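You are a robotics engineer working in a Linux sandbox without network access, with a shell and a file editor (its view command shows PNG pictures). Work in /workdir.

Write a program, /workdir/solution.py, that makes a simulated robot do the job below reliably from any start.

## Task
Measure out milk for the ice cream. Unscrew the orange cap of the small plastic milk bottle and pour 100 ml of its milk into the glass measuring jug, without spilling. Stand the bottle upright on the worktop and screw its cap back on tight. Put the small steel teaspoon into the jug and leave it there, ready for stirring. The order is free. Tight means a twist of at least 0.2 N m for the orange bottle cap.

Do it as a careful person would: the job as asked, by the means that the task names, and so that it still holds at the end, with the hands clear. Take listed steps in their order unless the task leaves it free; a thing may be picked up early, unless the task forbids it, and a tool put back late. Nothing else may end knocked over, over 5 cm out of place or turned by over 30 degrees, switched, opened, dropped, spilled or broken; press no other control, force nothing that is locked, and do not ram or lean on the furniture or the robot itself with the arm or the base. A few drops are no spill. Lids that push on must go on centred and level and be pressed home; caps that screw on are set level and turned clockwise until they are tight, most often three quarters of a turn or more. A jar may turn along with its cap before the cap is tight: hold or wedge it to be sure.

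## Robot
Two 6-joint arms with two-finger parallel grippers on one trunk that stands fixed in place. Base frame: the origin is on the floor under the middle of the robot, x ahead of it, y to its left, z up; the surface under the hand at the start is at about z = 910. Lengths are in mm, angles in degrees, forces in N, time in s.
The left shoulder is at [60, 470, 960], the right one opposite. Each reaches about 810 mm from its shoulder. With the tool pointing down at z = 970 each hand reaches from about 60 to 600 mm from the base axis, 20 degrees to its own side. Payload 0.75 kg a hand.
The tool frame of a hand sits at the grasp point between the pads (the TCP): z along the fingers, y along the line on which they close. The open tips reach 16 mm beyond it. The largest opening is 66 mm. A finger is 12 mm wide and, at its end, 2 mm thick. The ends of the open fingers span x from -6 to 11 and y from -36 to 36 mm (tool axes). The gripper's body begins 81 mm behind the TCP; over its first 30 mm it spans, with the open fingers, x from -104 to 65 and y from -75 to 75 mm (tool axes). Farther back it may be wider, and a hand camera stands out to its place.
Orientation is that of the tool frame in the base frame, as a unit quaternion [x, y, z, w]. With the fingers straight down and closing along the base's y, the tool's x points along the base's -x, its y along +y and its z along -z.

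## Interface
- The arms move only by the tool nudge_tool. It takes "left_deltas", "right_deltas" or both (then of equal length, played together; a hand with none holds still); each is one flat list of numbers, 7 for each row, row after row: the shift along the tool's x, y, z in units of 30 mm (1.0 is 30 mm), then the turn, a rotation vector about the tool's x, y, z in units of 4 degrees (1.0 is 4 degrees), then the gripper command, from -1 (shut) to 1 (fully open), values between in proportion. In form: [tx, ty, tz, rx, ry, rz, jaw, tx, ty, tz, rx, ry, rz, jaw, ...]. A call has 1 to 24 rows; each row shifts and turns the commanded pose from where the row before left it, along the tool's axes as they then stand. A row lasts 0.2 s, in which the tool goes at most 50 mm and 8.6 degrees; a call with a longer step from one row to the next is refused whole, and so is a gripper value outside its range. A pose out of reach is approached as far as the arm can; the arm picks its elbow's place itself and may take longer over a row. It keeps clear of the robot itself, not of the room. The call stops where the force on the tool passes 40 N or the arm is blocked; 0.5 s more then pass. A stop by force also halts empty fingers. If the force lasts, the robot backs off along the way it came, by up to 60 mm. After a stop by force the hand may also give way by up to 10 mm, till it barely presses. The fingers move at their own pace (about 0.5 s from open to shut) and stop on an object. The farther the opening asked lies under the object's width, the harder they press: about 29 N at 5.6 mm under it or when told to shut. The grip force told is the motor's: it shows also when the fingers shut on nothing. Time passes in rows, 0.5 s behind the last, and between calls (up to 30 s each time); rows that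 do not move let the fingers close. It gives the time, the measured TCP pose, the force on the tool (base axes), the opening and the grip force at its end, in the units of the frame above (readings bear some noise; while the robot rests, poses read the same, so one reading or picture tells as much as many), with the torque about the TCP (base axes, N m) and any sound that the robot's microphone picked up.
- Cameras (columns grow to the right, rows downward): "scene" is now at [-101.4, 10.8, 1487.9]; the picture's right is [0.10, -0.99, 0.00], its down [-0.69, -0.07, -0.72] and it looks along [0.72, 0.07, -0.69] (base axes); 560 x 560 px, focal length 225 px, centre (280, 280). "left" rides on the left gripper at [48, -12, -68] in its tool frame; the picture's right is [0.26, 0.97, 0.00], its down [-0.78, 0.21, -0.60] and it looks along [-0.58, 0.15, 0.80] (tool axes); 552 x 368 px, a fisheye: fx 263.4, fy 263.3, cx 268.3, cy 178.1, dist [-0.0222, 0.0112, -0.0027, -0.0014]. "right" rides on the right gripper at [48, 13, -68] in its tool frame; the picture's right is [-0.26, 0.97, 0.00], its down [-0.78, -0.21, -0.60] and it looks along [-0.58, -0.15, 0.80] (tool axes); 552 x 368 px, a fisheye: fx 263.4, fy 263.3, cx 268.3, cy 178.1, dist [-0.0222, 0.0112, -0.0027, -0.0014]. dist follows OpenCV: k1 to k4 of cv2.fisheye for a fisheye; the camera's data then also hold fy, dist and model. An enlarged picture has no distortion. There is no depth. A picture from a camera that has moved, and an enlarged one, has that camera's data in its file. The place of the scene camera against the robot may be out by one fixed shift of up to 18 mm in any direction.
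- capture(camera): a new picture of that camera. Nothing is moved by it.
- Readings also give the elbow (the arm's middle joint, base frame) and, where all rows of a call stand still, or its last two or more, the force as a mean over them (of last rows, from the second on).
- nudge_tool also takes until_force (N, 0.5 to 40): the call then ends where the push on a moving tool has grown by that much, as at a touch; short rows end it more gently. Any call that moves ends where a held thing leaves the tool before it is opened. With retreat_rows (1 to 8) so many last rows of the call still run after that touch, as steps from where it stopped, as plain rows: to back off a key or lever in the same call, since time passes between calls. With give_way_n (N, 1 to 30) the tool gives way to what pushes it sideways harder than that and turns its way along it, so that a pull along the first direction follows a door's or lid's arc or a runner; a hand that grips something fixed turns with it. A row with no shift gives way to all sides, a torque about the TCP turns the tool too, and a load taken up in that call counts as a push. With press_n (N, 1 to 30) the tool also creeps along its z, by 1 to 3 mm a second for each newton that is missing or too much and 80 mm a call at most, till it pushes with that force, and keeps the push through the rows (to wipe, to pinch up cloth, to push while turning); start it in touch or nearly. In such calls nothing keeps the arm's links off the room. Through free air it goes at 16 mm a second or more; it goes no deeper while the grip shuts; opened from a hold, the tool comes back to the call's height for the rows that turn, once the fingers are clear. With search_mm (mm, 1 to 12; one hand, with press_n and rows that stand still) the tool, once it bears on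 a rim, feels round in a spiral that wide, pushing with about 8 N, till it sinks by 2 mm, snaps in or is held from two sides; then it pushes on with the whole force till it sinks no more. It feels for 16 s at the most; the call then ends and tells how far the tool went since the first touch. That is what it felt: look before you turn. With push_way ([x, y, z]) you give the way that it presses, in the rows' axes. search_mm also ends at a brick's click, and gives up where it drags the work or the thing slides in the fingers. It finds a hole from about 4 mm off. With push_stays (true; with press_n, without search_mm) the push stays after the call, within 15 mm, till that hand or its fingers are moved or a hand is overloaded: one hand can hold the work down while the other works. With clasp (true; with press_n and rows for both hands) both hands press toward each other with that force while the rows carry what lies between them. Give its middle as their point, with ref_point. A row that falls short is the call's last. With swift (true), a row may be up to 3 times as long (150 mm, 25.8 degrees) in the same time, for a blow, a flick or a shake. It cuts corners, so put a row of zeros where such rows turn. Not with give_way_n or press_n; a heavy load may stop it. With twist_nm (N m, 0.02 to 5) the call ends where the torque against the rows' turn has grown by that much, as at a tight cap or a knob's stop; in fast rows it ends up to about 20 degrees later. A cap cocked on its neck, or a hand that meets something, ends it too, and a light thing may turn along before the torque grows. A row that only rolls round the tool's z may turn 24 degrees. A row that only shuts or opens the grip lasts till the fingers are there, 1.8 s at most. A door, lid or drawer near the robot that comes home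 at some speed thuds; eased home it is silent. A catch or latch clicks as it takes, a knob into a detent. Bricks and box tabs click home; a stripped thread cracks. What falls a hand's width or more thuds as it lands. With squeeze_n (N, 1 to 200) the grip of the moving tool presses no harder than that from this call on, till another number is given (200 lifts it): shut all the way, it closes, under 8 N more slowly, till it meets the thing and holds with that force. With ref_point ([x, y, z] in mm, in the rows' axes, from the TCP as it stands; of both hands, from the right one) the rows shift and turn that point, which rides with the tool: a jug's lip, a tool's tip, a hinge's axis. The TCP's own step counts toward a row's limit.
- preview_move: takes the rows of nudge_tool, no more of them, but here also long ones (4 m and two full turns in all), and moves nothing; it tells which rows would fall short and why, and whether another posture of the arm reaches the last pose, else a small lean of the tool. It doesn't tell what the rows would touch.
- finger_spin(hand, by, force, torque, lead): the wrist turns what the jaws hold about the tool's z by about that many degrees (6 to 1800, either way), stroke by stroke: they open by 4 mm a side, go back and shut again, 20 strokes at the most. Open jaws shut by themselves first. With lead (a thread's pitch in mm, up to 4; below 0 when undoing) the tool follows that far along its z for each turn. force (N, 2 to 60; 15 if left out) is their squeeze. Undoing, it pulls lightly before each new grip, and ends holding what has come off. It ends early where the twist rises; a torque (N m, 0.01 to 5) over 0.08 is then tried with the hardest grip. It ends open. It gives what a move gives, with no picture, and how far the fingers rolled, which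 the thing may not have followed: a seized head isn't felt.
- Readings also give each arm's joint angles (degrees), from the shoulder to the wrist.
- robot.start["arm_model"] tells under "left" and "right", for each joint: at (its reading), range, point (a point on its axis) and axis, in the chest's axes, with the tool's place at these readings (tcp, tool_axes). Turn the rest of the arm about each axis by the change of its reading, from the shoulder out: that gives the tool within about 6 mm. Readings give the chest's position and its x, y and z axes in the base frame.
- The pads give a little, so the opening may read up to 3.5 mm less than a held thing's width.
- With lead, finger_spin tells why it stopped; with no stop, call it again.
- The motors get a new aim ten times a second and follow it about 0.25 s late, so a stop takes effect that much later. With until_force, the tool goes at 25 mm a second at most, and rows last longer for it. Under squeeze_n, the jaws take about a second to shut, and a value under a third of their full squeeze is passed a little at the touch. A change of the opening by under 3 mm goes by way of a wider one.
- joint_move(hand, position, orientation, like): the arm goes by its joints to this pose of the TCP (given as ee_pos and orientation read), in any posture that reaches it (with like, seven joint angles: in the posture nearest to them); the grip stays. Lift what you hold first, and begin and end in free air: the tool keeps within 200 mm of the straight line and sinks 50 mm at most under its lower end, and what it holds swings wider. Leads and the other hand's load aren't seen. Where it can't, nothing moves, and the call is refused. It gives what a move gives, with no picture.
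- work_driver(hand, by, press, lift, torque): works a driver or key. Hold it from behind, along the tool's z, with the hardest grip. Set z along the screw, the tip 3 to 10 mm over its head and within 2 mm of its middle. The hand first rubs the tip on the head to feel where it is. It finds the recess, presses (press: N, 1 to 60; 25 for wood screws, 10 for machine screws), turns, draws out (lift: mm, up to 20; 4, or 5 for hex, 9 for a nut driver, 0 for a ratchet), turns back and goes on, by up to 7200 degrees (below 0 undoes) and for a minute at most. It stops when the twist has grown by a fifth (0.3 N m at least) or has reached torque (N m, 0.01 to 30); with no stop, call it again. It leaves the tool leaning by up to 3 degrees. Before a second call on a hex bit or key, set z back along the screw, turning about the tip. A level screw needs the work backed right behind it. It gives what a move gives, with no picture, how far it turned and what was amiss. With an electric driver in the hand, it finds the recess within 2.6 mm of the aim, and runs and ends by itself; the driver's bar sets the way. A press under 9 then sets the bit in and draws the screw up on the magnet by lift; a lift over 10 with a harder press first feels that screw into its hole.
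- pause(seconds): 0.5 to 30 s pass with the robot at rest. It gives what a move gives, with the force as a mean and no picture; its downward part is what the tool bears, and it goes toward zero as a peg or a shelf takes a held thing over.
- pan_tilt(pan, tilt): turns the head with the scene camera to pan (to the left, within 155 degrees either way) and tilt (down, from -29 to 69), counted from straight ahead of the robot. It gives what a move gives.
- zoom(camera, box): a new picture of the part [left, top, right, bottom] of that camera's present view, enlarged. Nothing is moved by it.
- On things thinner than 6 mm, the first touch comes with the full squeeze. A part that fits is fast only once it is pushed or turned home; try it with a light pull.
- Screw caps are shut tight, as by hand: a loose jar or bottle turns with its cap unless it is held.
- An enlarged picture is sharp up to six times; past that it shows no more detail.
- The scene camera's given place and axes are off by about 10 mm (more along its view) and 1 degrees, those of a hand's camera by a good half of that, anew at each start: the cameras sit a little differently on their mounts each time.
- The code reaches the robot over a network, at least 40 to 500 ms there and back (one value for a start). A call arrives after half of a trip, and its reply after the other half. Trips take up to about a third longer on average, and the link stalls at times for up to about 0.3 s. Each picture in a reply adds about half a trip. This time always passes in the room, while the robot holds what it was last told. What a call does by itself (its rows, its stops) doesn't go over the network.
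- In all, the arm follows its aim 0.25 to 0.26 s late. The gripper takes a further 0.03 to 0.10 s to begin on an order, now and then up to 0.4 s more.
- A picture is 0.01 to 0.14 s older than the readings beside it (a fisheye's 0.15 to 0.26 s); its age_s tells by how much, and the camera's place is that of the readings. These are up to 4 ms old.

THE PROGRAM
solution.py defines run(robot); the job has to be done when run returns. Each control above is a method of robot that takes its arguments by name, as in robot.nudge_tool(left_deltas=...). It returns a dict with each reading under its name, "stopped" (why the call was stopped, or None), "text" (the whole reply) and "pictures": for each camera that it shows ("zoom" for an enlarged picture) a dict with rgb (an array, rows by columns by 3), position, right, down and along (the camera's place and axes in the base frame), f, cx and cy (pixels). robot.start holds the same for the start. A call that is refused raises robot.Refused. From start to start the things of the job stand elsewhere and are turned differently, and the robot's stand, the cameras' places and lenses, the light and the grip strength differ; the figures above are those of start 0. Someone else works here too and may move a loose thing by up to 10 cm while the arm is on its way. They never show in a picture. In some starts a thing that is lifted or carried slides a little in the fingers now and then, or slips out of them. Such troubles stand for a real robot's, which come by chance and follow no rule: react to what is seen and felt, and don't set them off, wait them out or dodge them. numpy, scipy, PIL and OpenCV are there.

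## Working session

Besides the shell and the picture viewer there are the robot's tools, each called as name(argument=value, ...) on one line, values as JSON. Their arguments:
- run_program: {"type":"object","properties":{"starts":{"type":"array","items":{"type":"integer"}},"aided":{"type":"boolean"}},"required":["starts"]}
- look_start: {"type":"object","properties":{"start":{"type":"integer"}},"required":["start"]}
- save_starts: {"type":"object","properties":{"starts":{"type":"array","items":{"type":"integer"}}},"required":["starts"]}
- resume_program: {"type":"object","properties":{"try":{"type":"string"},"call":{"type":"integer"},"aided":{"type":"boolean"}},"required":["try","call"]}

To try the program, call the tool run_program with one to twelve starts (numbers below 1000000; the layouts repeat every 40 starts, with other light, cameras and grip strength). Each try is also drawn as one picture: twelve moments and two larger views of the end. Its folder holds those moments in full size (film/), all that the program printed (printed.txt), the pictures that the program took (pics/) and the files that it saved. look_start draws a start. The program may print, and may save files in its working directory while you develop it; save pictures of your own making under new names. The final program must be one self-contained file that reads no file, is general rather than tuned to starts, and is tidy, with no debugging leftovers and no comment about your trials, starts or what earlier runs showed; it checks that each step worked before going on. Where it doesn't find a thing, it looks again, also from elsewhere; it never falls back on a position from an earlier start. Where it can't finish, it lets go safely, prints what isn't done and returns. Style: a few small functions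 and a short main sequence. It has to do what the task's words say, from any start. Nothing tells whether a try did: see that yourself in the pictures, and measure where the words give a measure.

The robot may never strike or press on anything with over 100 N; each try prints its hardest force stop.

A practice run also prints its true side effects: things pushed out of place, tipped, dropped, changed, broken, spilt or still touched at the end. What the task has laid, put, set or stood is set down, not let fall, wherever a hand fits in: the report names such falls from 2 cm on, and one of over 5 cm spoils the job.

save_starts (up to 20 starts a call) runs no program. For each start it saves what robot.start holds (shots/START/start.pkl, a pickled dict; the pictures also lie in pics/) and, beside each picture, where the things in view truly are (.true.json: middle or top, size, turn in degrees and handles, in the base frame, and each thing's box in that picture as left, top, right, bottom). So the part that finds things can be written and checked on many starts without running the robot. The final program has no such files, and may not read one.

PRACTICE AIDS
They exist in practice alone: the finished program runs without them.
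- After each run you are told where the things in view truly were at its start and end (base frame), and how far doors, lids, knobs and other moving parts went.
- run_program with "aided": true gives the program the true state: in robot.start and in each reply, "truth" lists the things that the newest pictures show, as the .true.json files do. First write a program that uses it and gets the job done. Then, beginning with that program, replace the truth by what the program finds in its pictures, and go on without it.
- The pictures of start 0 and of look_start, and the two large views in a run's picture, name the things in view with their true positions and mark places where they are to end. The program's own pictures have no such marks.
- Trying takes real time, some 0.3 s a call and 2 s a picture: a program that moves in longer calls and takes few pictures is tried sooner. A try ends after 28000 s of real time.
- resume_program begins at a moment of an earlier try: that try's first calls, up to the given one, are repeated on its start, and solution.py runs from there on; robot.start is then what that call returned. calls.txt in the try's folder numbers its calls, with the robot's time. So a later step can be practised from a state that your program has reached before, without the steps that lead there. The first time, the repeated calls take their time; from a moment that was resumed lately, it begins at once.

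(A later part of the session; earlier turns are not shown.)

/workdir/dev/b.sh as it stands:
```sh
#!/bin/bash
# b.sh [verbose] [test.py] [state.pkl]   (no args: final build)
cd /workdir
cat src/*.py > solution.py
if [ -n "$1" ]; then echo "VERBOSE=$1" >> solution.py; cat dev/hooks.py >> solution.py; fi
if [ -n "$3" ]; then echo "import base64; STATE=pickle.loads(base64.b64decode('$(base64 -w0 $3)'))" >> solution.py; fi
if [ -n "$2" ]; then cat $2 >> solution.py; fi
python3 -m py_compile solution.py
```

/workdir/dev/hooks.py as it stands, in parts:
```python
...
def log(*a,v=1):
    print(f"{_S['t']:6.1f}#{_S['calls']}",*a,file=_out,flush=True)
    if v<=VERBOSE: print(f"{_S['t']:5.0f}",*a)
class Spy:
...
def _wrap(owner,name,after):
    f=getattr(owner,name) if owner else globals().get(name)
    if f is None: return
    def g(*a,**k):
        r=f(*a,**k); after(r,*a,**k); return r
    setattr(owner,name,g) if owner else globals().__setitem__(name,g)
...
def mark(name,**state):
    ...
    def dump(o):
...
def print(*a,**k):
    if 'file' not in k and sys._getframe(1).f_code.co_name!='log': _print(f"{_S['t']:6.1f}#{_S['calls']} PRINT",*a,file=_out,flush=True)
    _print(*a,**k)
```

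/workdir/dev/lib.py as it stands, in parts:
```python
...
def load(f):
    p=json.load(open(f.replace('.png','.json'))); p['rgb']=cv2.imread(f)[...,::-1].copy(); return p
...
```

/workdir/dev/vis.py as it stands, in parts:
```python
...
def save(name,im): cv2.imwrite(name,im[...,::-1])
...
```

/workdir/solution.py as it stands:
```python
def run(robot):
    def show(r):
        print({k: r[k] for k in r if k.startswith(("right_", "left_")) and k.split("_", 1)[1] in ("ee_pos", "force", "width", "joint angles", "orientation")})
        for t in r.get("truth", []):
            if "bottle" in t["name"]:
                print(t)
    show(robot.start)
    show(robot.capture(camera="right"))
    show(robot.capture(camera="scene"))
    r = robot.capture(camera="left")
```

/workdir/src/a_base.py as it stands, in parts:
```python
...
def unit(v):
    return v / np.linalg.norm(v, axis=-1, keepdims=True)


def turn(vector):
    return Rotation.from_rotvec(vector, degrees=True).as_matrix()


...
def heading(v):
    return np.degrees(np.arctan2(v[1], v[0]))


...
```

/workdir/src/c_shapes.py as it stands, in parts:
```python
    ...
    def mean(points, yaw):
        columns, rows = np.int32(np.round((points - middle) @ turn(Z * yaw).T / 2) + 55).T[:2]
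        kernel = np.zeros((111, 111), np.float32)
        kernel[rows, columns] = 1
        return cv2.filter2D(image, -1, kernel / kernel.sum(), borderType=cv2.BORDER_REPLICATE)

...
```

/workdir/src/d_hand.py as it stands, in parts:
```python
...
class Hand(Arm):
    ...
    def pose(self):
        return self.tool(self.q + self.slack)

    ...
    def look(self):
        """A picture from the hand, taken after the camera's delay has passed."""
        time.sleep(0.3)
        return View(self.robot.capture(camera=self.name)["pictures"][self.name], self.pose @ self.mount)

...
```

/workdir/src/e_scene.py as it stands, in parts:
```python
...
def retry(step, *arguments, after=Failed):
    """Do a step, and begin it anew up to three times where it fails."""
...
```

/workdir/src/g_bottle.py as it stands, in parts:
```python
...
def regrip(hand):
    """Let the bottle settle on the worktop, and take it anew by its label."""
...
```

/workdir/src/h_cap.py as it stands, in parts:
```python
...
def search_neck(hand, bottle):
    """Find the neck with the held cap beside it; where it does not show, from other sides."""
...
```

```bash
cd /workdir; tail -n 40 dev/v3.py dev/v4.py dev/v5.py dev/v6.py; cat dev/sub.py; grep -v ' fit ' runs/057_start201/log.txt | sed -n '/MARK m2/,$p' | cut -c1-200 | head -60
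```

```text
==> dev/v3.py <==
def leaned(pose, shift):
    return Pose(pose.p + shift, turn(np.degrees(np.cross(pose.R[:, 2], shift)) / WRIST) @ pose.R)
def test(robot):
    S=restore(robot); scene=S['scene']; bottle=S['bottle']; h=[k for k in scene.hands if k.seat and k.width<45][0]
    def tr():
        T=_S['truth']; c,bo=T['orange bottle cap'],T['small milk bottle']
        return (np.subtract(c['centre'],bo['centre'])-Z*85).astype(int),c['tilt'],bo['tilt']
    h.travel((bottle@h.seat.inv).moved([-25,0,-42])); bottle=find_neck(h,bottle,neck_shape,21)
    for aside in (3*X,-3*Y,-3*X+2*Y,0*X):
        for height, step in ((36, 10), (21, 4)): h.go(bottle @ h.seat.inv + Z * height, step=step)
        seq=[]
        for _ in range(5):
            bottle = find_neck(h, bottle, half_neck_shape, 4.5)
            off = (bottle @ (Z * NECK) + aside - h.pose @ h.seat @ (Z * NECK)) * [1, 1, 0]; seq.append(off[:2])
            if np.linalg.norm(off) < 0.8: break
            h.move(leaned(h.goal,.7*off),free=False)
        ht=lambda:round(((h.pose @ h.seat)@(Z*NECK))[2] - bottle.p[2]-NECK,1)
        log(aside,*seq,'h',ht(),*tr(),v=0)
        h.move(h.goal - Z * (ht()-8), step=3, free=False); h.look(); log('  down',ht(),*tr(),v=0)
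        g=h.goal
        for r0 in (1,2.5,4,5.5):
            if ht()<12: break
            h.follow([h.angles(leaned(g,turn(Z*a)@X*(r0+1.5*a/360))) for a in range(0,360,24)],free=False); h.look(); log('  spiral',r0,ht(),*tr(),v=0)
        h.move(g,free=False); h.move(g-Z*9,step=3,free=False); h.look(); log('  end',ht(),*tr(),v=0)

==> dev/v4.py <==
def leaned(pose, shift):
    return Pose(pose.p + shift, turn(np.degrees(np.cross(pose.R[:, 2], shift)) / WRIST) @ pose.R)
def test(robot):
    S=restore(robot); scene=S['scene']; bottle=S['bottle']; h=[k for k in scene.hands if k.seat and k.width<45][0]
    h.travel((bottle@h.seat.inv).moved([-25,0,-42])); bottle=find_neck(h,bottle,neck_shape,21)
    R=turn(Z*heading(bottle.p-h.shoulder)); bottle=bottle+R@[0,-h.side*48,0]
    cap=lambda:(h.pose@h.seat@(Z*166)-bottle@(Z*166))@R
    for mode in ('line','shoulder','elbow'):
      for trims in ([[1.5,1],[1,0]],[[-1.5,-1],[-1,0]]):
        for height, step in ((36, 10), (21, 4)): h.go(bottle @ h.seat.inv + Z * height, step=step)
        p=cap(); out=[]
        for d in trims: h.move(leaned(h.goal,R@[*d,0]),free=False); out.append((cap()-p)[:2]); p=cap()
        out.append('|')
        for k in range(4):
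            if mode=='line': h.move(h.goal-Z*2.5,free=False)
            else: h.follow([h.aim+np.eye(6)[1 if mode=='shoulder' else 2]*(.32 if mode=='shoulder' else .52)],free=False)
            out.append(cap()-p)
        log(mode,*out,v=0)

==> dev/v5.py <==
def test(robot):
    S=restore(robot); scene=S['scene']; bottle=S['bottle']; h=[k for k in scene.hands if k.seat and k.width<45][0]
    seq=[]
    def tr():
        T=_S['truth']; c,bo=T['orange bottle cap'],T['small milk bottle']
        return ((np.subtract(c['centre'],bo['centre'])-Z*85)@turn(Z*heading(h.pose.R[:,0]))).round(1),c['tilt'],bo['tilt']
    _wrap(None,'find_neck',lambda r,*a:(seq.append((h.pose@h.seat@(Z*NECK)-r@(Z*NECK))@turn(Z*heading(h.pose.R[:,0]))),_S.update(tr=tr())))
    h.travel((bottle@h.seat.inv).moved([-25,0,-42])); bottle=find_neck(h,bottle,neck_shape,21)
    for k in range(4):
        seq.clear(); set_cap_on(h,bottle,0*X); log('  ',*[s[:2] for s in seq[:-1]],seq[-1],'T',*_S['tr'],v=0)

==> dev/v6.py <==
def test(robot):
    S=restore(robot); scene=S['scene']; bottle=S['bottle']; h=[k for k in scene.hands if k.seat and k.width<45][0]
    o=[k for k in scene.hands if k is not h][0]
    def tr():
        h.look(); T=_S['truth']; c,bo=T['orange bottle cap'],T['small milk bottle']; return c['yaw'],bo['yaw'],c['centre'][2]
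    screw_on(h,bottle); log(tr(),v=0); q0=h.q[5]; out=[]
    def rd(): out.append((round(h.side*(h.q[5]-q0),1),float(h.moment[2])))
    h.read(robot.pause(seconds=1)); rd()
    for k in range(16):
        h.send([h.command.moved(angles=-Z*(1 if k<12 else 4))]); rd()
    log(' '.join(f'{a}:{b}' for a,b in out),tr(),v=0); out.clear()
    for k in range(22):
        h.send([h.command.moved(angles=Z*(4 if k<4 else 1))]); rd()
    log(' '.join(f'{a}:{b}' for a,b in out),tr(),v=0)
def sub(p,*pairs):
    p='/workdir/'+p; s=open(p).read()
    for a,b in zip(pairs[::2],pairs[1::2]):
        assert a in s,(p,a); s=s.replace(a,b)
    open(p,'w').write(s)
def cut(p,a,b,new):
    p='/workdir/'+p; s=open(p).read(); i=s.index(a); j=s.index(b,i) if b else len(s)
    open(p,'w').write(s[:i]+new+s[j:])
 363.4#219 MARK m2 219
 363.4#219 PRINT The jug holds 98 ml.
 369.8#220 l p=[ 360.4  168.  1160.8] dp=[-0.7  2.5  0.8] dR=[0.4 0.2 0.3] q=[ 46  21  42   0 119 161] F=[-15.5, 15.4, -17.6] M=[-0.02, -0.14, 0.02] w=39.4
 370.9#221 l p=[ 362.7  163.7 1137.3] dp=[ 1.6 -1.7  1.6] dR=[-0.1 -0.3  0.4] q=[ 46  18  51   0 112 161] F=[17.1, -17.8, 13.7] M=[0.16, 0.28, -0.02] w=39.4
 370.9#222 l capseat 39.4 [0.2 0.3 5.8] 
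 370.9#223 l neck cap-neck [-10.4  23.1  44.7] true 
 374.7#224 l p=[ 376.5  143.4 1122.5] dp=[ 0.4  0.1 -2.1] dR=[ 0.2 -0.2  0.1] q=[ 47  24  45  -1 112 162] F=[-15.8, 18.6, -16.2] M=[-0.36, -0.2, -0.1] w=39.4
 376.3#225 l p=[ 372.   139.9 1112.2] dp=[-1.2 -0.7  0.6] dR=[ 0.3 -0.2 -0.1] q=[ 47  23  49   0 110 162] F=[18.2, -20.4, 13.0] M=[0.34, 0.19, -0.01] w=39.4
 376.3#226 l capseat 39.4 [0.1 0.4 6.7] 
 376.3#227 l neck cap-neck [-1.1 -0.4 17.8] true 
 378.6#228 l p=[ 376.3  142.2 1126.2] dp=[-0.6 -1.4 -0.2] dR=[-0.  -0.2 -0.4] q=[ 47  24  44  -1 113 161] F=[-16.5, 18.1, -15.8] M=[-0.33, -0.16, -0.05] w=39.4
 380.3#229 l p=[ 372.8  141.1 1113.1] dp=[-1.2  0.2 -0.2] dR=[ 0.2 -0.4 -0. ] q=[ 47  22  49   0 109 162] F=[19.0, -20.4, 12.4] M=[0.37, 0.17, 0.07] w=39.4
 380.3#230 l capseat 39.4 [0.1 0.5 6.6] 
 380.3#231 l neck cap-neck [-0.   0.6 18.8] true 
 383.1#232 l p=[ 371.3  142.1 1108.3] dp=[-2.7  1.3  7.9] dR=[-0.8 -1.2 -0.1] q=[ 47  20  54   0 106 162] F=[16.6, -18.4, 14.6] M=[0.22, 0.14, 0.0] w=39.4
 383.1#232 l set_cap_on False [ 2.3 -0.7 14.9]
 384.5#233 l p=[ 375.5  142.  1123.9] dp=[-0.8 -1.3 -1.6] dR=[ 0.  -0.  -0.7] q=[ 47  24  44  -1 113 161] F=[-17.3, 16.5, -15.3] M=[-0.31, -0.14, -0.03] w=39.4
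 386.1#234 l p=[ 372.9  141.4 1113.4] dp=[-0.5  0.8  1. ] dR=[ 0.3 -0.6 -0.1] q=[ 47  22  49   0 109 162] F=[18.8, -20.1, 13.8] M=[0.4, 0.22, 0.01] w=39.4
 386.1#235 l capseat 39.4 [0.1 0.5 6.6] 
 386.1#236 l neck cap-neck [ 0.4  0.8 19. ] true 
 388.9#237 l p=[ 370.9  142.7 1108.5] dp=[-2.5  2.2  9. ] dR=[-0.8 -1.3 -0. ] q=[ 47  20  54   0 106 162] F=[15.7, -16.8, 15.6] M=[0.23, 0.04, 0.05] w=39.4
 388.9#237 l set_cap_on False [ 1.4 -0.3 15.1]
 390.3#238 l p=[ 375.1  143.3 1125.8] dp=[-1.2 -0.   0.3] dR=[ 0.1 -0.3 -0.3] q=[ 47  24  44  -1 113 162] F=[-16.1, 17.4, -16.0] M=[-0.34, -0.18, -0.01] w=39.4
 392.1#239 l p=[ 371.   140.6 1113.7] dp=[-2.4  0.1  1.3] dR=[-0.  -0.2 -0.4] q=[ 47  22  50   0 109 162] F=[17.9, -19.7, 13.6] M=[0.31, 0.16, 0.0] w=39.4
 392.1#240 l capseat 39.4 [0.1 0.5 6.6] 
 392.1#241 l neck cap-neck [-2.3 -0.3 19.3] true 
 394.4#242 l p=[ 376.   141.7 1126.5] dp=[-1.5 -1.2 -0. ] dR=[ 0.2 -0.  -0.4] q=[ 47  25  43  -1 113 161] F=[-17.2, 17.3, -15.4] M=[-0.36, -0.16, 0.0] w=39.4
 396.0#243 l p=[ 372.7  140.7 1115. ] dp=[-1.9  0.6  1.5] dR=[ 0.1 -0.4 -0. ] q=[ 47  22  49   0 109 162] F=[18.1, -19.7, 13.9] M=[0.39, 0.19, 0.06] w=39.4
 396.0#244 l capseat 39.4 [0.1 0.5 6.6] 
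 396.0#245 l neck cap-neck [ 0.1 -0.  20.8] true 
 398.3#246 l p=[ 375.8  140.9 1126.4] dp=[-1.1 -1.4  0.2] dR=[-0.  -0.2 -0.5] q=[ 47  24  44  -1 113 161] F=[-17.9, 17.5, -16.4] M=[-0.39, -0.16, -0.01] w=39.4
 400.0#247 l p=[ 372.7  139.4 1115.6] dp=[-1.3 -0.1  2.4] dR=[ 0.1 -0.4 -0. ] q=[ 47  23  48   0 110 162] F=[16.9, -18.0, 13.1] M=[0.34, 0.13, 0.0] w=39.4
 400.0#248 l capseat 39.4 [0.1 0.4 6.6] 
 400.0#249 l neck cap-neck [ 0.2 -1.4 20.2] true 
 402.9#250 l p=[ 372.4  139.8 1102.7] dp=[-1.6  0.3  2.5] dR=[ 0.  -0.5 -0. ] q=[ 47  21  53   0 106 162] F=[17.8, -17.9, 11.5] M=[0.24, 0.31, -0.04] w=39.4
 404.1#251 l p=[ 371.9  140.7 1097.2] dp=[-2.1  1.2  5. ] dR=[-0.1 -0.8  0. ] q=[ 47  20  56   0 104 162] F=[16.7, -17.4, 13.6] M=[0.49, 0.24, -0.01] w=39.4
 404.1#251 l set_cap_on True [ 1.4 -1.2  3.7]
 421.3#254 STOPPED stopped in row 23 (left hand): the torque grew by the amount asked; the commanded pose is now the measured one
 421.3#254 l p=[ 369.4  140.6 1094.7] dp=[0. 0. 0.] dR=[0. 0. 0.] q=[  48   20   57    0  104 -109] F=[6.9, -7.2, 7.7] M=[0.22, 0.29, -0.2] w=39.4
 421.3#254 twist stopped in row 23 (left hand): -109.0 [ 0.2  0.3 -0.2]
 422.7#255 tight [0.3 0.3 0.4]
 424.6#256 l grip 1 66.0
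 427.0#257 l p=[ 367.1  142.6 1132.5] dp=[-1.7  1.6  2.2] dR=[-0.5 -0.4  0.5] q=[  48   22   46    0  112 -108] F=[-15.1, 16.5, -15.7] M=[-0.34, -0.21, -0.06] w=66.0
 428.0#258 l p=[ 367.1  142.5 1149.4] dp=[ 1.3 -1.5 -0.3] dR=[0.1 0.  0.5] q=[  48   26   37    0  118 -108] F=[-7.7, 9.7, -7.4] M=[-0.03, -0.02, -0.03] w=66.0
 429.2#259 r grip 1 66.0
 431.6#260 r p=[340.2 118.  992.2] dp=[-0.4  1.3  5.3] dR=[-0.3 -1.   0.3] q=[  74   33   87 -117   35  126] F=[6.2, 18.9, -4.1] M=[-0.11, 0.27, 0.21] w=66.0
 433.4#261 r p=[ 253.5   40.1 1007.2] dp=[ 0.7  1.9 -2.2] dR=[-0.3 -0.5  0.3] q=[  83   16  112 -117   46  132] F=[3.4, 14.9, -4.4] M=[-0.17, 0.1, 0.31] w=66.0
 439.8#263 l p=[ 294.5  470.1 1157.1] dp=[-5.5  0.1 -2.9] dR=[-1.4  0.1  0.6] q=[ -1 -21  93   2 109   2] F=[11.2, -1.2, 10.4] M=[0.02, 0.28, -0.01] w=66.0
 441.9#264 r p=[ 246.4   41.2 1163. ] dp=[-6.4  3.   3. ] dR=[-0.2 -0.1  0.5] q=[ 84   4  96 -86  41  92] F=[1.6, 1.3, -7.3] M=[0.01, -0.03, 0.29] w=66.0
 447.3#265 r p=[ 299.8 -469.7 1169.5] dp=[-0.2  0.3  9.5] dR=[-0.6 -1.  -1.1] q=[  1 -20  89  -1 110   1] F=[1.1, 1.6, -8.4] M=[-0.07, -0.34, -0.05] w=66.0
 447.3#266 find bottle 0.75 [362.  125.  906.4] r[-0.1 -0.1  0.3] 
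 447.3#266 PRINT All done.
```

```bash
cd /workdir; cat > dev/x1.py <<'E'
def sweep_test(h,bottle):
    last={}
    def note(r,*a):
        T=_S['truth']; c,bo=T['orange bottle cap'],T['small milk bottle']; R=turn(Z*heading(h.pose.R[:,0]))
        last.update(est=(h.pose@h.seat@(Z*NECK)-r@(Z*NECK))@R,true=(np.subtract(c['centre'],bo['centre'])-Z*85)@R,tilt=(c['tilt'],bo['tilt']),p=h.pose@h.seat@(Z*NECK),q=h.q.copy(),n=last.get('n',0)+1)
    _wrap(None,'find_neck',note)
    bottle=search_neck(h,bottle); R=turn(Z*heading(h.pose.R[:,0])); rows=[]
    for a in [(0,0),(2,0),(-2,0),(0,2),(0,-2),(1,1),(-1,-1),(3,0),(-3,0),(0,3),(0,-3),(1,-1),(-1,1),(2,2),(-2,-2),(2,-2),(-2,2),(0,0)]:
        last['n']=0
        try: ok=_set(h,bottle,bottle.R.T@R@[*a,0])
        except Failed as e:
            log('fail',e,v=1); bottle=search_neck(h,bottle); continue
        drift=(h.pose@h.seat@(Z*NECK)-last['p'])@R
        h.look(); T=_S['truth']; c,bo=T['orange bottle cap'],T['small milk bottle']; end=(np.subtract(c['centre'],bo['centre'])-Z*85)@R
        rows.append(dict(last,ok=ok,a=a,drift=drift,end=end,endtilt=(c['tilt'],bo['tilt']),hand=h.name,seat=h.seat@(Z*CAP_MIDDLE),rad=unit((h.pose.p-h.shoulder)*[1,1,0])@R))
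        pickle.dump(rows,open('rows.pkl','wb'))
    log(h.name,''.join('T' if r['ok'] else 'F' for r in rows),v=0)
    raise SystemError
_set=set_cap_on
def set_cap_on(*a): return _set(*a)
def screw_on(h,bottle): sweep_test(h,bottle)
def pour_milk(scene,h,grasp):
    retry(lift_bottle,h); retry(bring_bottle,h,grasp); regrip(h); mark('m2',scene=scene,grasp=grasp)
def place_spoon(scene,to_do): pass
E
sed -i 's/^_wrap(None,.set_cap_on.,\(.*\),v=0))$/_wrap(None,"set_cap_on",\1,v=globals().get("CAPV",0)))/' dev/hooks.py; echo "CAPV=1" >> dev/x1.py; dev/b.sh 0 dev/x1.py; grep -n CAPV solution.py
```

```text
1404:_wrap(None,"set_cap_on",lambda r,h,b,a:log(h.name[0],'set_cap_on',r,(h.pose@h.seat).p-b.p,v=globals().get("CAPV",0)))
1446:CAPV=1
```

run_program(starts=[9030,11041,10034,201,4015,3012,179,1003,5021,160], aided=true)

```text
start 9030: the program ran to its end; ended at 446 s after 359 calls; force stops 0; side effects: small milk is still touched; small milk/cap is still touched; picture: runs/062_start9030/film.png
truly, at the start (base frame, mm): small milk bottle middle [608.0, -240.0, 1000.0], turned 154.0 degrees; glass measuring jug middle [626.0, -13.0, 968.0], turned -97.0 degrees; quartz worktop top [630.0, -140.0, 910.0], turned -90.0 degrees; teaspoon middle [448.0, 68.0, 917.0], turned -100.0 degrees; kitchen scale tare button middle [524.0, 680.0, 929.0], slid to -0.0 (shut 0.0, open 2.0); steel pot middle [661.0, 366.0, 1000.0], turned -64.0 degrees; orange bottle cap middle [608.0, -240.0, 1085.0], turned 154.0 degrees; top left drawer unit drawer middle [472.0, 522.0, 779.0], slid to 0.0 (shut 0.0, open 475.0); short wooden spoon middle [610.0, 612.0, 918.0], turned 0.0 degrees
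truly, at the end (base frame, mm): small milk bottle middle [338.0, 107.0, 1003.0], turned -165.0 degrees; glass measuring jug middle [626.0, -13.0, 968.0], turned -97.0 degrees; quartz worktop top [630.0, -140.0, 910.0], turned -90.0 degrees; teaspoon middle [448.0, 68.0, 917.0], turned -100.0 degrees; orange bottle cap middle [337.0, 107.0, 1090.0], turned 162.0 degrees; short whisk middle [720.0, 228.0, 937.0], turned 2.0 degrees; steel pot middle [661.0, 366.0, 1000.0], turned -64.0 degrees; black pot trivet middle [620.0, 450.0, 919.0], turned -90.0 degrees
truly, parts that move: kitchen scale tare button slides from 0 (shut) to 2 (open) mm: -0 at the start, -0 to -0 on the way, -0 at the end; top left drawer unit drawer slides from 0 (shut) to 475 (open) mm: 0 at the start, 0 to 0 on the way, 0 at the end
The jug holds 0 ml.
  445 left FFFFFFFFFFFFFFFFFT

start 11041: the program ran to its end; ended at 446 s after 360 calls; force stops 0; side effects: small milk is still touched; small milk/cap is still touched; picture: runs/062_start11041/film.png
truly, at the start (base frame, mm): small milk bottle middle [538.0, -357.0, 1000.0], turned 29.0 degrees; glass measuring jug middle [589.0, -43.0, 968.0], turned -93.0 degrees; teaspoon middle [406.0, 71.0, 917.0], turned 154.0 degrees; orange bottle cap middle [538.0, -357.0, 1085.0], turned 29.0 degrees; steel pot middle [661.0, 416.0, 1000.0], turned -64.0 degrees; black pot trivet middle [620.0, 500.0, 919.0], turned -90.0 degrees; top left drawer unit drawer middle [472.0, 572.0, 779.0], slid to 0.0 (shut 0.0, open 475.0); short wooden spoon middle [610.0, 662.0, 918.0], turned 0.0 degrees
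truly, at the end (base frame, mm): small milk bottle middle [383.0, 163.0, 1001.0], turned 84.0 degrees; glass measuring jug middle [589.0, -43.0, 968.0], turned -93.0 degrees; teaspoon middle [404.0, 64.0, 917.0], turned 161.0 degrees; orange bottle cap middle [383.0, 164.0, 1088.0], turned 40.0 degrees; short whisk middle [720.0, 278.0, 937.0], turned 2.0 degrees; steel pot middle [661.0, 416.0, 1000.0], turned -64.0 degrees; black pot trivet middle [620.0, 500.0, 919.0], turned -90.0 degrees; latex finger cot middle [766.0, -49.0, 916.0], turned -28.0 degrees
truly, parts that move: top left drawer unit drawer slides from 0 (shut) to 475 (open) mm: 0 at the start, 0 to 0 on the way, 0 at the end; kitchen scale tare button slides from 0 (shut) to 2 (open) mm: -0 at the start, -0 to -0 on the way, -0 at the end
The jug holds 0 ml.
  445 left FTFFFTFFFFFTFFFFFT

start 10034: the program ran to its end; ended at 465 s after 356 calls; force stops 0; side effects: small milk is still touched; small milk/cap is still touched; picture: runs/062_start10034/film.png
truly, at the start (base frame, mm): small milk bottle middle [447.0, -234.0, 1000.0], turned -129.0 degrees; glass measuring jug middle [579.0, -25.0, 968.0], turned 147.0 degrees; quartz worktop top [630.0, 10.0, 910.0], turned -90.0 degrees; teaspoon middle [488.0, 238.0, 917.0], turned -163.0 degrees; orange bottle cap middle [447.0, -234.0, 1085.0], turned -129.0 degrees; steel pot middle [661.0, 516.0, 1000.0], turned -64.0 degrees; black pot trivet middle [620.0, 600.0, 919.0], turned -90.0 degrees
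truly, at the end (base frame, mm): small milk bottle middle [350.0, 123.0, 1000.0], turned -85.0 degrees; glass measuring jug middle [579.0, -25.0, 968.0], turned 147.0 degrees; quartz worktop top [630.0, 10.0, 910.0], turned -90.0 degrees; teaspoon middle [488.0, 238.0, 917.0], turned -163.0 degrees; orange bottle cap middle [350.0, 122.0, 1099.0], turned -123.0 degrees; latex finger cot middle [766.0, 51.0, 916.0], turned -28.0 degrees; short whisk middle [720.0, 378.0, 937.0], turned 2.0 degrees
The jug holds 0 ml.
  464 left TTFFFTFFFFFFFFFFFF

start 201: the program ran to its end; ended at 437 s after 391 calls; force stops 0; side effects: small milk is still touched; small milk/cap is still touched; picture: runs/062_start201/film.png
truly, at the start (base frame, mm): small milk bottle middle [538.0, -357.0, 1000.0], turned 29.0 degrees; glass measuring jug middle [589.0, -43.0, 968.0], turned -93.0 degrees; quartz worktop top [630.0, -90.0, 910.0], turned -90.0 degrees; teaspoon middle [406.0, 71.0, 917.0], turned 154.0 degrees; orange bottle cap middle [538.0, -357.0, 1085.0], turned 29.0 degrees; steel pot middle [661.0, 416.0, 1000.0], turned -64.0 degrees; top left drawer unit drawer middle [472.0, 572.0, 779.0], slid to 0.0 (shut 0.0, open 475.0); short wooden spoon middle [610.0, 662.0, 918.0], turned 0.0 degrees
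truly, at the end (base frame, mm): small milk bottle middle [362.0, 135.0, 1000.0], turned 83.0 degrees; glass measuring jug middle [589.0, -43.0, 968.0], turned -93.0 degrees; teaspoon middle [412.0, 73.0, 917.0], turned 178.0 degrees; orange bottle cap middle [360.0, 137.0, 1104.0], turned 41.0 degrees; short whisk middle [720.0, 278.0, 937.0], turned 2.0 degrees; steel pot middle [661.0, 416.0, 1000.0], turned -64.0 degrees; black pot trivet middle [620.0, 500.0, 919.0], turned -90.0 degrees; latex finger cot middle [766.0, -49.0, 916.0], turned -28.0 degrees
truly, parts that move: top left drawer unit drawer slides from 0 (shut) to 475 (open) mm: 0 at the start, 0 to 0 on the way, 0 at the end; kitchen scale tare button slides from 0 (shut) to 2 (open) mm: -0 at the start, -0 to -0 on the way, -0 at the end
The jug holds 0 ml.
  436 left FFFFFFFFFFFFFFFFFF

start 4015: the program ran to its end; ended at 351 s after 315 calls; force stops 0; side effects: small milk is still touched; small milk/cap is still touched; picture: runs/062_start4015/film.png
truly, at the start (base frame, mm): small milk bottle middle [630.0, -294.0, 1000.0], turned -89.0 degrees; glass measuring jug middle [606.0, -120.0, 968.0], turned -111.0 degrees; quartz worktop top [680.0, -190.0, 910.0], turned -90.0 degrees; teaspoon middle [414.0, 29.0, 917.0], turned -163.0 degrees; orange bottle cap middle [630.0, -294.0, 1085.0], turned -89.0 degrees; kitchen scale tare button middle [574.0, 630.0, 929.0], slid to -0.0 (shut 0.0, open 2.0); steel pot middle [711.0, 316.0, 1000.0], turned -64.0 degrees; top left drawer unit drawer middle [522.0, 472.0, 779.0], slid to 0.0 (shut 0.0, open 475.0); black pot trivet middle [670.0, 400.0, 919.0], turned -90.0 degrees
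truly, at the end (base frame, mm): small milk bottle middle [344.0, 104.0, 1000.0], turned -48.0 degrees; glass measuring jug middle [606.0, -120.0, 968.0], turned -111.0 degrees; quartz worktop top [680.0, -190.0, 910.0], turned -90.0 degrees; teaspoon middle [414.0, 29.0, 917.0], turned -163.0 degrees; orange bottle cap middle [343.0, 106.0, 1099.0], turned -88.0 degrees; short whisk middle [770.0, 178.0, 937.0], turned 2.0 degrees; steel pot middle [711.0, 316.0, 1000.0], turned -64.0 degrees; black pot trivet middle [670.0, 400.0, 919.0], turned -90.0 degrees
truly, parts that move: kitchen scale tare button slides from 0 (shut) to 2 (open) mm: -0 at the start, -0 to -0 on the way, -0 at the end; top left drawer unit drawer slides from 0 (shut) to 475 (open) mm: 0 at the start, 0 to 0 on the way, 0 at the end
The jug holds 0 ml.
  350 left FTFFFTFFFFFFFFFFFF

start 3012: the program ran to its end; ended at 599 s after 470 calls; force stops 0; side effects: small milk is still touched; small milk/cap is still touched; picture: runs/062_start3012/film.png
truly, at the start (base frame, mm): small milk bottle middle [478.0, -71.0, 1000.0], turned -77.0 degrees; glass measuring jug middle [618.0, 130.0, 968.0], turned -67.0 degrees; quartz worktop top [630.0, 60.0, 910.0], turned -90.0 degrees; teaspoon middle [409.0, 276.0, 917.0], turned -43.0 degrees; steel pot middle [661.0, 566.0, 1000.0], turned -64.0 degrees; black pot trivet middle [620.0, 650.0, 919.0], turned -90.0 degrees; top right drawer unit drawer middle [472.0, -606.0, 779.0], slid to 0.0 (shut 0.0, open 475.0); orange bottle cap middle [478.0, -71.0, 1085.0], turned -77.0 degrees
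truly, at the end (base frame, mm): small milk bottle middle [382.0, -112.0, 1000.0], turned -76.0 degrees; glass measuring jug middle [618.0, 130.0, 968.0], turned -67.0 degrees; quartz worktop top [630.0, 60.0, 910.0], turned -90.0 degrees; teaspoon middle [409.0, 276.0, 917.0], turned -43.0 degrees; orange bottle cap middle [383.0, -113.0, 1088.0], turned -114.0 degrees; latex finger cot middle [766.0, 101.0, 916.0], turned -28.0 degrees
truly, parts that move: top right drawer unit drawer slides from 0 (shut) to 475 (open) mm: 0 at the start, 0 to 0 on the way, 0 at the end
The jug holds 0 ml.
  598 right TFFFFTFFFFFFFFFFFT

start 179: the program ran to its end; ended at 426 s after 372 calls; force stops 0; side effects: small milk is still touched; small milk/cap is still touched; picture: runs/062_start179/film.png
truly, at the start (base frame, mm): small milk bottle middle [413.0, -32.0, 1000.0], turned -83.0 degrees; glass measuring jug middle [590.0, 223.0, 968.0], turned -97.0 degrees; quartz worktop top [630.0, 60.0, 910.0], turned -90.0 degrees; teaspoon middle [408.0, 136.0, 917.0], turned 69.0 degrees; steel pot middle [661.0, 566.0, 1000.0], turned -64.0 degrees; black pot trivet middle [620.0, 650.0, 919.0], turned -90.0 degrees; top right drawer unit drawer middle [472.0, -606.0, 779.0], slid to 0.0 (shut 0.0, open 475.0)
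truly, at the end (base frame, mm): small milk bottle middle [374.0, -134.0, 1001.0], turned -85.0 degrees; glass measuring jug middle [590.0, 223.0, 968.0], turned -97.0 degrees; quartz worktop top [630.0, 60.0, 910.0], turned -90.0 degrees; teaspoon middle [408.0, 136.0, 917.0], turned 69.0 degrees; orange bottle cap middle [373.0, -134.0, 1088.0], turned -127.0 degrees
truly, parts that move: top right drawer unit drawer slides from 0 (shut) to 475 (open) mm: 0 at the start, 0 to 0 on the way, 0 at the end
The jug holds 0 ml.
  425 right FTFFFTFFFFFFFFFFFT

start 1003: the program ran to its end; ended at 386 s after 341 calls; force stops 0; side effects: small milk is still touched; small milk/cap is still touched; picture: runs/062_start1003/film.png
truly, at the start (base frame, mm): small milk bottle middle [426.0, -93.0, 1000.0], turned 88.0 degrees; glass measuring jug middle [595.0, 115.0, 968.0], turned 47.0 degrees; quartz worktop top [630.0, 10.0, 910.0], turned -90.0 degrees; teaspoon middle [371.0, 29.0, 917.0], turned 24.0 degrees; steel pot middle [661.0, 516.0, 1000.0], turned -64.0 degrees; orange bottle cap middle [426.0, -93.0, 1085.0], turned 88.0 degrees; black pot trivet middle [620.0, 600.0, 919.0], turned -90.0 degrees
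truly, at the end (base frame, mm): small milk bottle middle [349.0, -130.0, 1000.0], turned 97.0 degrees; glass measuring jug middle [595.0, 115.0, 968.0], turned 47.0 degrees; quartz worktop top [630.0, 10.0, 910.0], turned -90.0 degrees; teaspoon middle [371.0, 29.0, 917.0], turned 24.0 degrees; orange bottle cap middle [350.0, -129.0, 1100.0], turned 56.0 degrees
The jug holds 0 ml.
  386 right TFFFFTFFFFFTFFFFFF

start 5021: the program ran to its end; ended at 483 s after 364 calls; force stops 0; side effects: small milk is still touched; small milk/cap is still touched; picture: runs/062_start5021/film.png
truly, at the start (base frame, mm): small milk bottle middle [485.0, -122.0, 1000.0], turned 122.0 degrees; glass measuring jug middle [626.0, 143.0, 968.0], turned -5.0 degrees; quartz worktop top [630.0, -40.0, 910.0], turned -90.0 degrees; teaspoon middle [332.0, 182.0, 917.0], turned 176.0 degrees; steel pot middle [661.0, 466.0, 1000.0], turned -64.0 degrees; orange bottle cap middle [485.0, -122.0, 1085.0], turned 122.0 degrees; top left drawer unit drawer middle [472.0, 622.0, 779.0], slid to 0.0 (shut 0.0, open 475.0)
truly, at the end (base frame, mm): small milk bottle middle [350.0, -122.0, 1000.0], turned 132.0 degrees; glass measuring jug middle [626.0, 143.0, 968.0], turned -5.0 degrees; quartz worktop top [630.0, -40.0, 910.0], turned -90.0 degrees; teaspoon middle [332.0, 182.0, 917.0], turned 176.0 degrees; orange bottle cap middle [350.0, -123.0, 1103.0], turned 92.0 degrees; latex finger cot middle [766.0, 1.0, 916.0], turned -28.0 degrees
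truly, parts that move: top left drawer unit drawer slides from 0 (shut) to 475 (open) mm: 0 at the start, 0 to 0 on the way, 0 at the end; kitchen scale tare button slides from 0 (shut) to 2 (open) mm: -0 at the start, -0 to -0 on the way, -0 at the end
The jug holds 0 ml.
  482 right TFTFFFFFFFFFFFFFFF

start 160: the program ran to its end; ended at 472 s after 386 calls; force stops 0; side effects: small milk is still touched; small milk/cap is still touched; picture: runs/062_start160/film.png
truly, at the start (base frame, mm): small milk bottle middle [647.0, -234.0, 1000.0], turned -5.0 degrees; glass measuring jug middle [625.0, 109.0, 968.0], turned -84.0 degrees; quartz worktop top [630.0, -40.0, 910.0], turned -90.0 degrees; teaspoon middle [464.0, 175.0, 917.0], turned -118.0 degrees; steel pot middle [661.0, 466.0, 1000.0], turned -64.0 degrees; orange bottle cap middle [647.0, -234.0, 1085.0], turned -5.0 degrees; top left drawer unit drawer middle [472.0, 622.0, 779.0], slid to 0.0 (shut 0.0, open 475.0)
truly, at the end (base frame, mm): small milk bottle middle [386.0, -129.0, 1000.0], turned 20.0 degrees; glass measuring jug middle [625.0, 109.0, 968.0], turned -84.0 degrees; quartz worktop top [630.0, -40.0, 910.0], turned -90.0 degrees; teaspoon middle [464.0, 175.0, 917.0], turned -118.0 degrees; orange bottle cap middle [385.0, -131.0, 1099.0], turned -23.0 degrees; latex finger cot middle [766.0, 1.0, 916.0], turned -28.0 degrees
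truly, parts that move: top left drawer unit drawer slides from 0 (shut) to 475 (open) mm: 0 at the start, 0 to 0 on the way, 0 at the end
The jug holds 0 ml.
  471 right TFFFFTFFFFTFFFF
```

```bash
cd /workdir; cat > dev/rows.py <<'E'
import sys,glob,pickle,numpy as np
np.set_printoptions(precision=1,suppress=True,linewidth=200,sign=' ',floatmode='fixed')
from PIL import Image,ImageDraw
ds=sorted(glob.glob(sys.argv[1])); im=Image.new('RGB',(300*5,600*((len(ds)+4)//5)),'white'); D=ImageDraw.Draw(im)
for i,d in enumerate(ds):
    R=pickle.load(open(d+'/rows.pkl','rb')); b=np.array([r['true']-r['est'] for r in R])
    print(d[5:],R[0]['hand'],'bias',b.mean(0),'sd',b.std(0),'rad',R[0]['rad'][:2],'seat',R[0]['seat'],R[-1]['seat'],'tilt',np.mean([r['tilt'] for r in R],0),'q2 %.0f'%R[0]['q'][2],'looks %.1f'%np.mean([r['n'] for r in R]))
    for r in R:
        if r['ok'] or np.hypot(*(r['est']+b.mean(0))[:2])<1.6: print('    ',r['ok'],r['a'],'est',r['est'],'corr',(r['est']+b.mean(0))[:2],'drift',r['drift'],'end',r['end'],r['endtilt'])
    for row,shift in enumerate((0,1)):
        cx,cy=150+300*(i%5),150+300*row+600*(i//5); D.text((cx-145,cy-145),d[9:]+' '+R[0]['hand']+(' true' if shift else ' est'),fill='black')
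        for k in (1,2,3): D.ellipse([cx-35*k,cy-35*k,cx+35*k,cy+35*k],outline='gray')
        for r in R:
            x,y=(r['est']+shift*b.mean(0))[:2]*35; D.ellipse([cx+x-4,cy-y-4,cx+x+4,cy-y+4],fill='green' if r['ok'] else 'red')
im.save('/tmp/r.png')
E
python3 dev/rows.py 'runs/062_*'
```

```text
062_start1003 right bias [ 0.2  0.4  0.4] sd [ 0.3  0.3  0.4] rad [ 0.9  0.3] seat [ 0.2 -0.1  7.3] [ 0.2 -0.1  7.4] tilt [ 0.8  0.0] q2 51 looks 2.5
     True (0, 0) est [ 0.1 -0.5 18.0] corr [ 0.4 -0.1] drift [ -1.0  -0.4 -14.9] end [-0.5 -0.9  3.0] (1, 0)
     False (-2, 0) est [-1.4 -0.5 18.6] corr [-1.1 -0.2] drift [-0.2  0.0 -4.7] end [-1.9 -1.2 14.0] (1, 0)
     True (1, 1) est [  1.0   0.2  20.9] corr [ 1.3  0.6] drift [ -1.4  -0.3 -18.3] end [ 0.0  0.0  3.0] (0, 0)
     False (-1, -1) est [-0.9 -1.2 20.6] corr [-0.6 -0.8] drift [-0.7 -0.1 -6.6] end [-1.4 -0.3 14.0] (0, 0)
     True (1, -1) est [ 1.2 -0.2 23.2] corr [ 1.5  0.2] drift [ -1.3   0.4 -20.4] end [ 0.5  0.9  3.0] (0, 0)
     False (-1, 1) est [-0.2  0.4 22.1] corr [ 0.0  0.7] drift [-0.7 -0.7 -7.8] end [-0.9  0.5 14.0] (0, 0)
     False (0, 0) est [ 0.4 -0.7 25.6] corr [ 0.7 -0.3] drift [  1.1  -0.0 -11.3] end [  1.4   0.3  15.0] (1, 0)
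062_start10034 left bias [-0.1  0.3 -0.4] sd [ 0.5  0.4  0.4] rad [ 0.9  0.3] seat [ 0.3  0.5  6.3] [ 0.3  0.5  6.3] tilt [ 0.9  0.0] q2 49 looks 2.8
     True (0, 0) est [-0.2 -0.3 18.0] corr [-0.2  0.0] drift [ -0.8  -1.5 -14.2] end [-0.3 -0.9  2.0] (1, 1)
     True (2, 0) est [  1.7   0.4  18.8] corr [ 1.6  0.7] drift [ -2.1  -1.4 -16.2] end [-0.3 -0.9  3.0] (1, 0)
     False (0, 2) est [  0.3   1.2  20.3] corr [ 0.2  1.5] drift [-1.3 -0.7 -6.1] end [-0.9  0.3 14.0] (1, 0)
     True (1, 1) est [  0.9   0.7  23.0] corr [ 0.8  1.0] drift [ -0.7  -1.1 -19.8] end [-0.3 -0.9  3.0] (1, 0)
     False (1, -1) est [ 0.9 -1.6 24.5] corr [ 0.8 -1.3] drift [ 0.1 -0.2 -9.4] end [ 1.5 -1.6 14.0] (0, 0)
     False (0, 0) est [ 0.8 -0.6 27.2] corr [ 0.7 -0.3] drift [  0.1  -0.1 -12.6] end [ 0.9 -0.3 14.0] (1, 0)
062_start11041 left bias [-1.1  1.2 -0.6] sd [ 0.4  0.5  0.7] rad [ 0.9  0.4] seat [-0.3  0.5  6.3] [-0.3  0.6  6.5] tilt [ 1.2  0.7] q2 53 looks 2.8
     True (2, 0) est [  1.2   0.2  20.3] corr [ 0.1  1.4] drift [ -0.6  -0.9 -16.8] end [-0.9  0.4  3.0] (0, 0)
     True (1, 1) est [  0.5   0.8  21.8] corr [-0.6  2.0] drift [ -0.1  -1.2 -18.2] end [-0.9  0.4  2.0] (1, 1)
     False (3, 0) est [ 2.2 -0.2 22.8] corr [ 1.1  0.9] drift [-0.1 -0.3 -7.7] end [  0.4   0.9  14.0] (2, 1)
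     True (1, -1) est [ 0.9 -0.8 23.4] corr [-0.2  0.3] drift [ -0.4   0.6 -20.3] end [-0.9  0.4  3.0] (1, 0)
     False (2, -2) est [ 2.2 -1.6 22.8] corr [ 1.0 -0.4] drift [-1.2 -0.5 -7.9] end [-0.9 -1.8 14.0] (2, 1)
     True (0, 0) est [ 0.1 -0.2 25.5] corr [-1.0  1.0] drift [  0.5   0.4 -22.5] end [-0.9  0.4  2.0] (1, 1)
062_start160 right bias [-0.1 -0.0 -0.1] sd [ 0.4  0.4  0.4] rad [ 0.9  0.3] seat [-0.1 -0.1  5.6] [-0.1 -0.1  5.8] tilt [ 0.7  0.0] q2 39 looks 3.2
     True (0, 0) est [  0.1   0.1  15.3] corr [ 0.0  0.1] drift [ -0.4  -0.8 -12.2] end [-0.4 -0.9  3.0] (1, 0)
     False (-2, 0) est [-1.3 -0.6 16.4] corr [-1.5 -0.6] drift [-0.7 -0.4 -2.5] end [-1.3 -0.5 14.0] (1, 0)
     True (1, 1) est [  0.9   0.3  15.2] corr [ 0.8  0.3] drift [ -0.7  -0.8 -12.5] end [ 0.0  0.0  3.0] (1, 0)
     False (-1, -1) est [-1.0 -0.7 14.6] corr [-1.2 -0.7] drift [ 0.1 -0.7 -1.1] end [-1.7 -1.4 14.0] (2, 0)
     False (1, -1) est [ 1.5 -0.7 18.6] corr [ 1.3 -0.7] drift [-1.1 -1.7 -4.4] end [ 0.1 -2.2 15.0] (2, 0)
     True (-1, 1) est [-1.7  0.9 19.0] corr [-1.8  0.9] drift [  0.8  -1.4 -16.4] end [-0.9  0.4  3.0] (1, 0)
     False (0, 0) est [-0.4  0.3 18.6] corr [-0.5  0.2] drift [-0.2 -1.3 -5.0] end [-1.7 -1.4 14.0] (2, 0)
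062_start179 right bias [ 0.1 -0.1  0.5] sd [ 0.3  0.4  0.4] rad [ 0.9  0.3] seat [ 0.5 -0.0  6.0] [ 0.3 -0.2  6.1] tilt [ 0.9  0.0] q2 47 looks 2.8
     False (0, 0) est [  0.0   0.3  18.7] corr [ 0.1  0.2] drift [-0.4 -1.8 -4.9] end [-0.5 -0.9 14.0] (1, 0)
     True (2, 0) est [ 1.9 -0.2 19.2] corr [ 2.0 -0.4] drift [ -2.2  -0.2 -16.5] end [-0.5 -0.9  3.0] (1, 0)
     False (0, 2) est [-0.7  1.6 18.6] corr [-0.6  1.5] drift [-1.3 -0.6 -4.7] end [-1.8  0.9 14.0] (2, 0)
     True (1, 1) est [  1.7   1.5  18.4] corr [ 1.8  1.4] drift [ -1.5  -1.9 -15.4] end [ 0.0  0.0  3.0] (0, 0)
     False (-1, -1) est [-1.0 -0.6 16.0] corr [-0.9 -0.7] drift [-0.8 -0.3 -2.5] end [-1.3 -0.4 14.0] (2, 0)
     False (-1, 1) est [-1.2  0.8 15.0] corr [-1.1  0.7] drift [-0.4 -1.2 -2.3] end [-2.2  0.0 10.0] (3, 1)
     True (0, 0) est [ 0.6 -0.1 13.3] corr [ 0.7 -0.3] drift [ -1.8  -0.2 -10.4] end [-0.9  0.5  2.0] (1, 1)
062_start201 left bias [-1.2  0.4 -0.7] sd [ 0.3  0.3  0.4] rad [ 0.9  0.3] seat [-0.2  0.5  7.7] [ 0.1  0.5  7.4] tilt [ 1.8  0.0] q2 52 looks 3.2
     False (2, 0) est [ 1.9 -0.7 22.9] corr [ 0.7 -0.3] drift [-0.2 -0.5 -6.8] end [-0.4 -0.9 15.0] (4, 0)
     False (3, 0) est [ 2.7 -0.0 25.4] corr [ 1.5  0.3] drift [-0.7 -0.6 -9.1] end [ 0.9 -0.4 15.0] (3, 0)
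     False (1, -1) est [ 0.7 -0.5 31.2] corr [-0.5 -0.1] drift [  0.7  -0.4 -15.7] end [-0.4 -0.9 15.0] (2, 0)
     False (0, 0) est [-0.4 -0.5 32.9] corr [-1.6 -0.2] drift [ -0.8  -0.1 -13.5] end [-2.7 -1.0 19.0] (2, 0)
062_start3012 right bias [ 0.1 -0.2 -0.0] sd [ 0.4  0.4  0.3] rad [ 0.9  0.3] seat [-0.9 -0.2  8.2] [-0.5 -0.1  7.3] tilt [ 1.4  0.0] q2 38 looks 4.2
     True (0, 0) est [ 1.3 -0.1 19.3] corr [ 1.4 -0.3] drift [ -1.2  -0.9 -17.0] end [-0.5 -0.9  3.0] (1, 0)
     False (2, 0) est [  1.4   0.1  22.0] corr [ 1.5 -0.0] drift [-0.2  0.2 -7.1] end [  0.0   0.0  14.0] (2, 0)
     False (-2, 0) est [-1.6  0.1 14.9] corr [-1.5 -0.1] drift [-1.2 -0.2 -1.7] end [-3.6 -0.3 14.0] (2, 0)
     True (1, 1) est [  1.2   1.0  16.2] corr [ 1.3  0.8] drift [ -0.9  -1.3 -13.8] end [-0.5 -0.9  3.0] (1, 0)
     False (1, -1) est [ 1.1 -0.8 21.8] corr [ 1.2 -1.0] drift [-0.0  0.2 -6.9] end [ 0.4 -1.4 15.0] (3, 0)
     False (-1, 1) est [-1.3  1.0 17.4] corr [-1.2  0.9] drift [-0.6 -0.6 -2.7] end [-2.2  0.1 14.0] (2, 0)
     True (0, 0) est [-0.5 -0.4 18.5] corr [-0.4 -0.5] drift [  0.2  -0.7 -15.5] end [ 0.4 -1.4  3.0] (1, 1)
062_start4015 left bias [-0.5 -0.3 -0.8] sd [ 0.4  0.4  0.3] rad [ 0.9  0.3] seat [ 0.4  0.1  6.8] [ 0.5  0.1  6.7] tilt [ 0.7  0.0] q2 46 looks 2.2
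     False (0, 0) est [ 0.5 -0.5 18.2] corr [-0.1 -0.7] drift [-2.0 -0.5 -4.1] end [-2.2 -0.2 14.0] (3, 0)
     True (2, 0) est [ 1.8 -0.3 19.5] corr [ 1.3 -0.6] drift [ -0.8   0.4 -16.0] end [ 0.0  0.0  3.0] (0, 0)
     False (0, -2) est [-0.0 -1.2 20.1] corr [-0.6 -1.4] drift [-0.9 -0.4 -4.8] end [-2.0 -2.5 14.0] (1, 0)
     True (1, 1) est [  0.5   0.4  20.2] corr [ 0.0  0.1] drift [ -0.6  -0.8 -16.3] end [ 0.0  0.0  3.0] (1, 0)
     False (0, 0) est [-0.2  0.8 24.8] corr [-0.7  0.5] drift [-1.5 -0.5 -9.4] end [-2.2 -0.2 14.0] (1, 0)
062_start5021 right bias [-0.3 -0.3 -0.1] sd [ 0.3  0.3  0.4] rad [ 0.9  0.3] seat [ 0.2  0.0  7.1] [ 0.3 -0.0  7.2] tilt [ 0.6  0.0] q2 49 looks 2.8
     True (0, 0) est [  0.4   0.4  20.5] corr [ 0.1  0.0] drift [  0.1  -0.4 -17.3] end [ 0.0  0.0  3.0] (0, 0)
     True (-2, 0) est [-1.6 -0.6 20.6] corr [-1.9 -0.9] drift [  1.0   0.2 -17.9] end [-0.9  0.5  3.0] (1, 0)
     False (0, 2) est [  0.3   1.4  22.7] corr [ 0.0  1.0] drift [-0.9 -0.4 -8.3] end [-0.9  0.5 14.0] (1, 0)
     False (1, 1) est [  1.5   1.0  24.7] corr [ 1.3  0.7] drift [ -0.1   0.2 -10.1] end [  0.5   0.9  15.0] (1, 0)
     False (-1, 1) est [-0.6  0.6 28.2] corr [-0.9  0.2] drift [ -0.5  -0.1 -12.4] end [-1.4 -0.4 16.0] (1, 0)
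     False (0, 0) est [  0.7   0.4  31.6] corr [ 0.5  0.1] drift [ -1.0  -0.9 -13.0] end [-0.5 -0.9 18.0] (1, 0)
062_start9030 left bias [ 0.7 -0.3 -0.6] sd [ 0.5  0.5  0.5] rad [ 0.9  0.3] seat [ 0.3  0.4  6.9] [ 0.3  0.3  6.8] tilt [ 0.7  0.8] q2 46 looks 2.8
     False (0, 0) est [  0.8   0.4  20.7] corr [ 1.5  0.1] drift [-1.0 -2.8 -6.6] end [-1.3 -0.6 14.0] (1, 0)
     False (-2, 0) est [-1.8 -0.7 19.4] corr [-1.1 -1.0] drift [-1.0 -1.0 -5.5] end [-2.6 -1.2 13.0] (1, 0)
     False (1, 1) est [  0.2   1.5  20.8] corr [ 0.9  1.2] drift [-1.2 -1.1 -6.3] end [  0.3   0.9  14.0] (1, 0)
     False (-1, -1) est [-0.6 -0.9 20.4] corr [ 0.1 -1.2] drift [-1.5 -1.4 -5.9] end [-1.6 -1.5 14.0] (1, 0)
     False (-1, 1) est [-1.1  1.7 20.9] corr [-0.4  1.4] drift [-1.0 -1.0 -6.7] end [-1.9  0.7 14.0] (1, 1)
     False (-2, 2) est [-1.5  1.4 20.3] corr [-0.7  1.1] drift [-1.4 -1.5 -5.9] end [-2.2 -0.3 14.0] (1, 1)
     True (0, 0) est [ 0.7 -0.8 20.2] corr [ 1.4 -1.1] drift [ -2.2  -0.2 -17.0] end [-0.3 -0.9  2.0] (1, 1)
```

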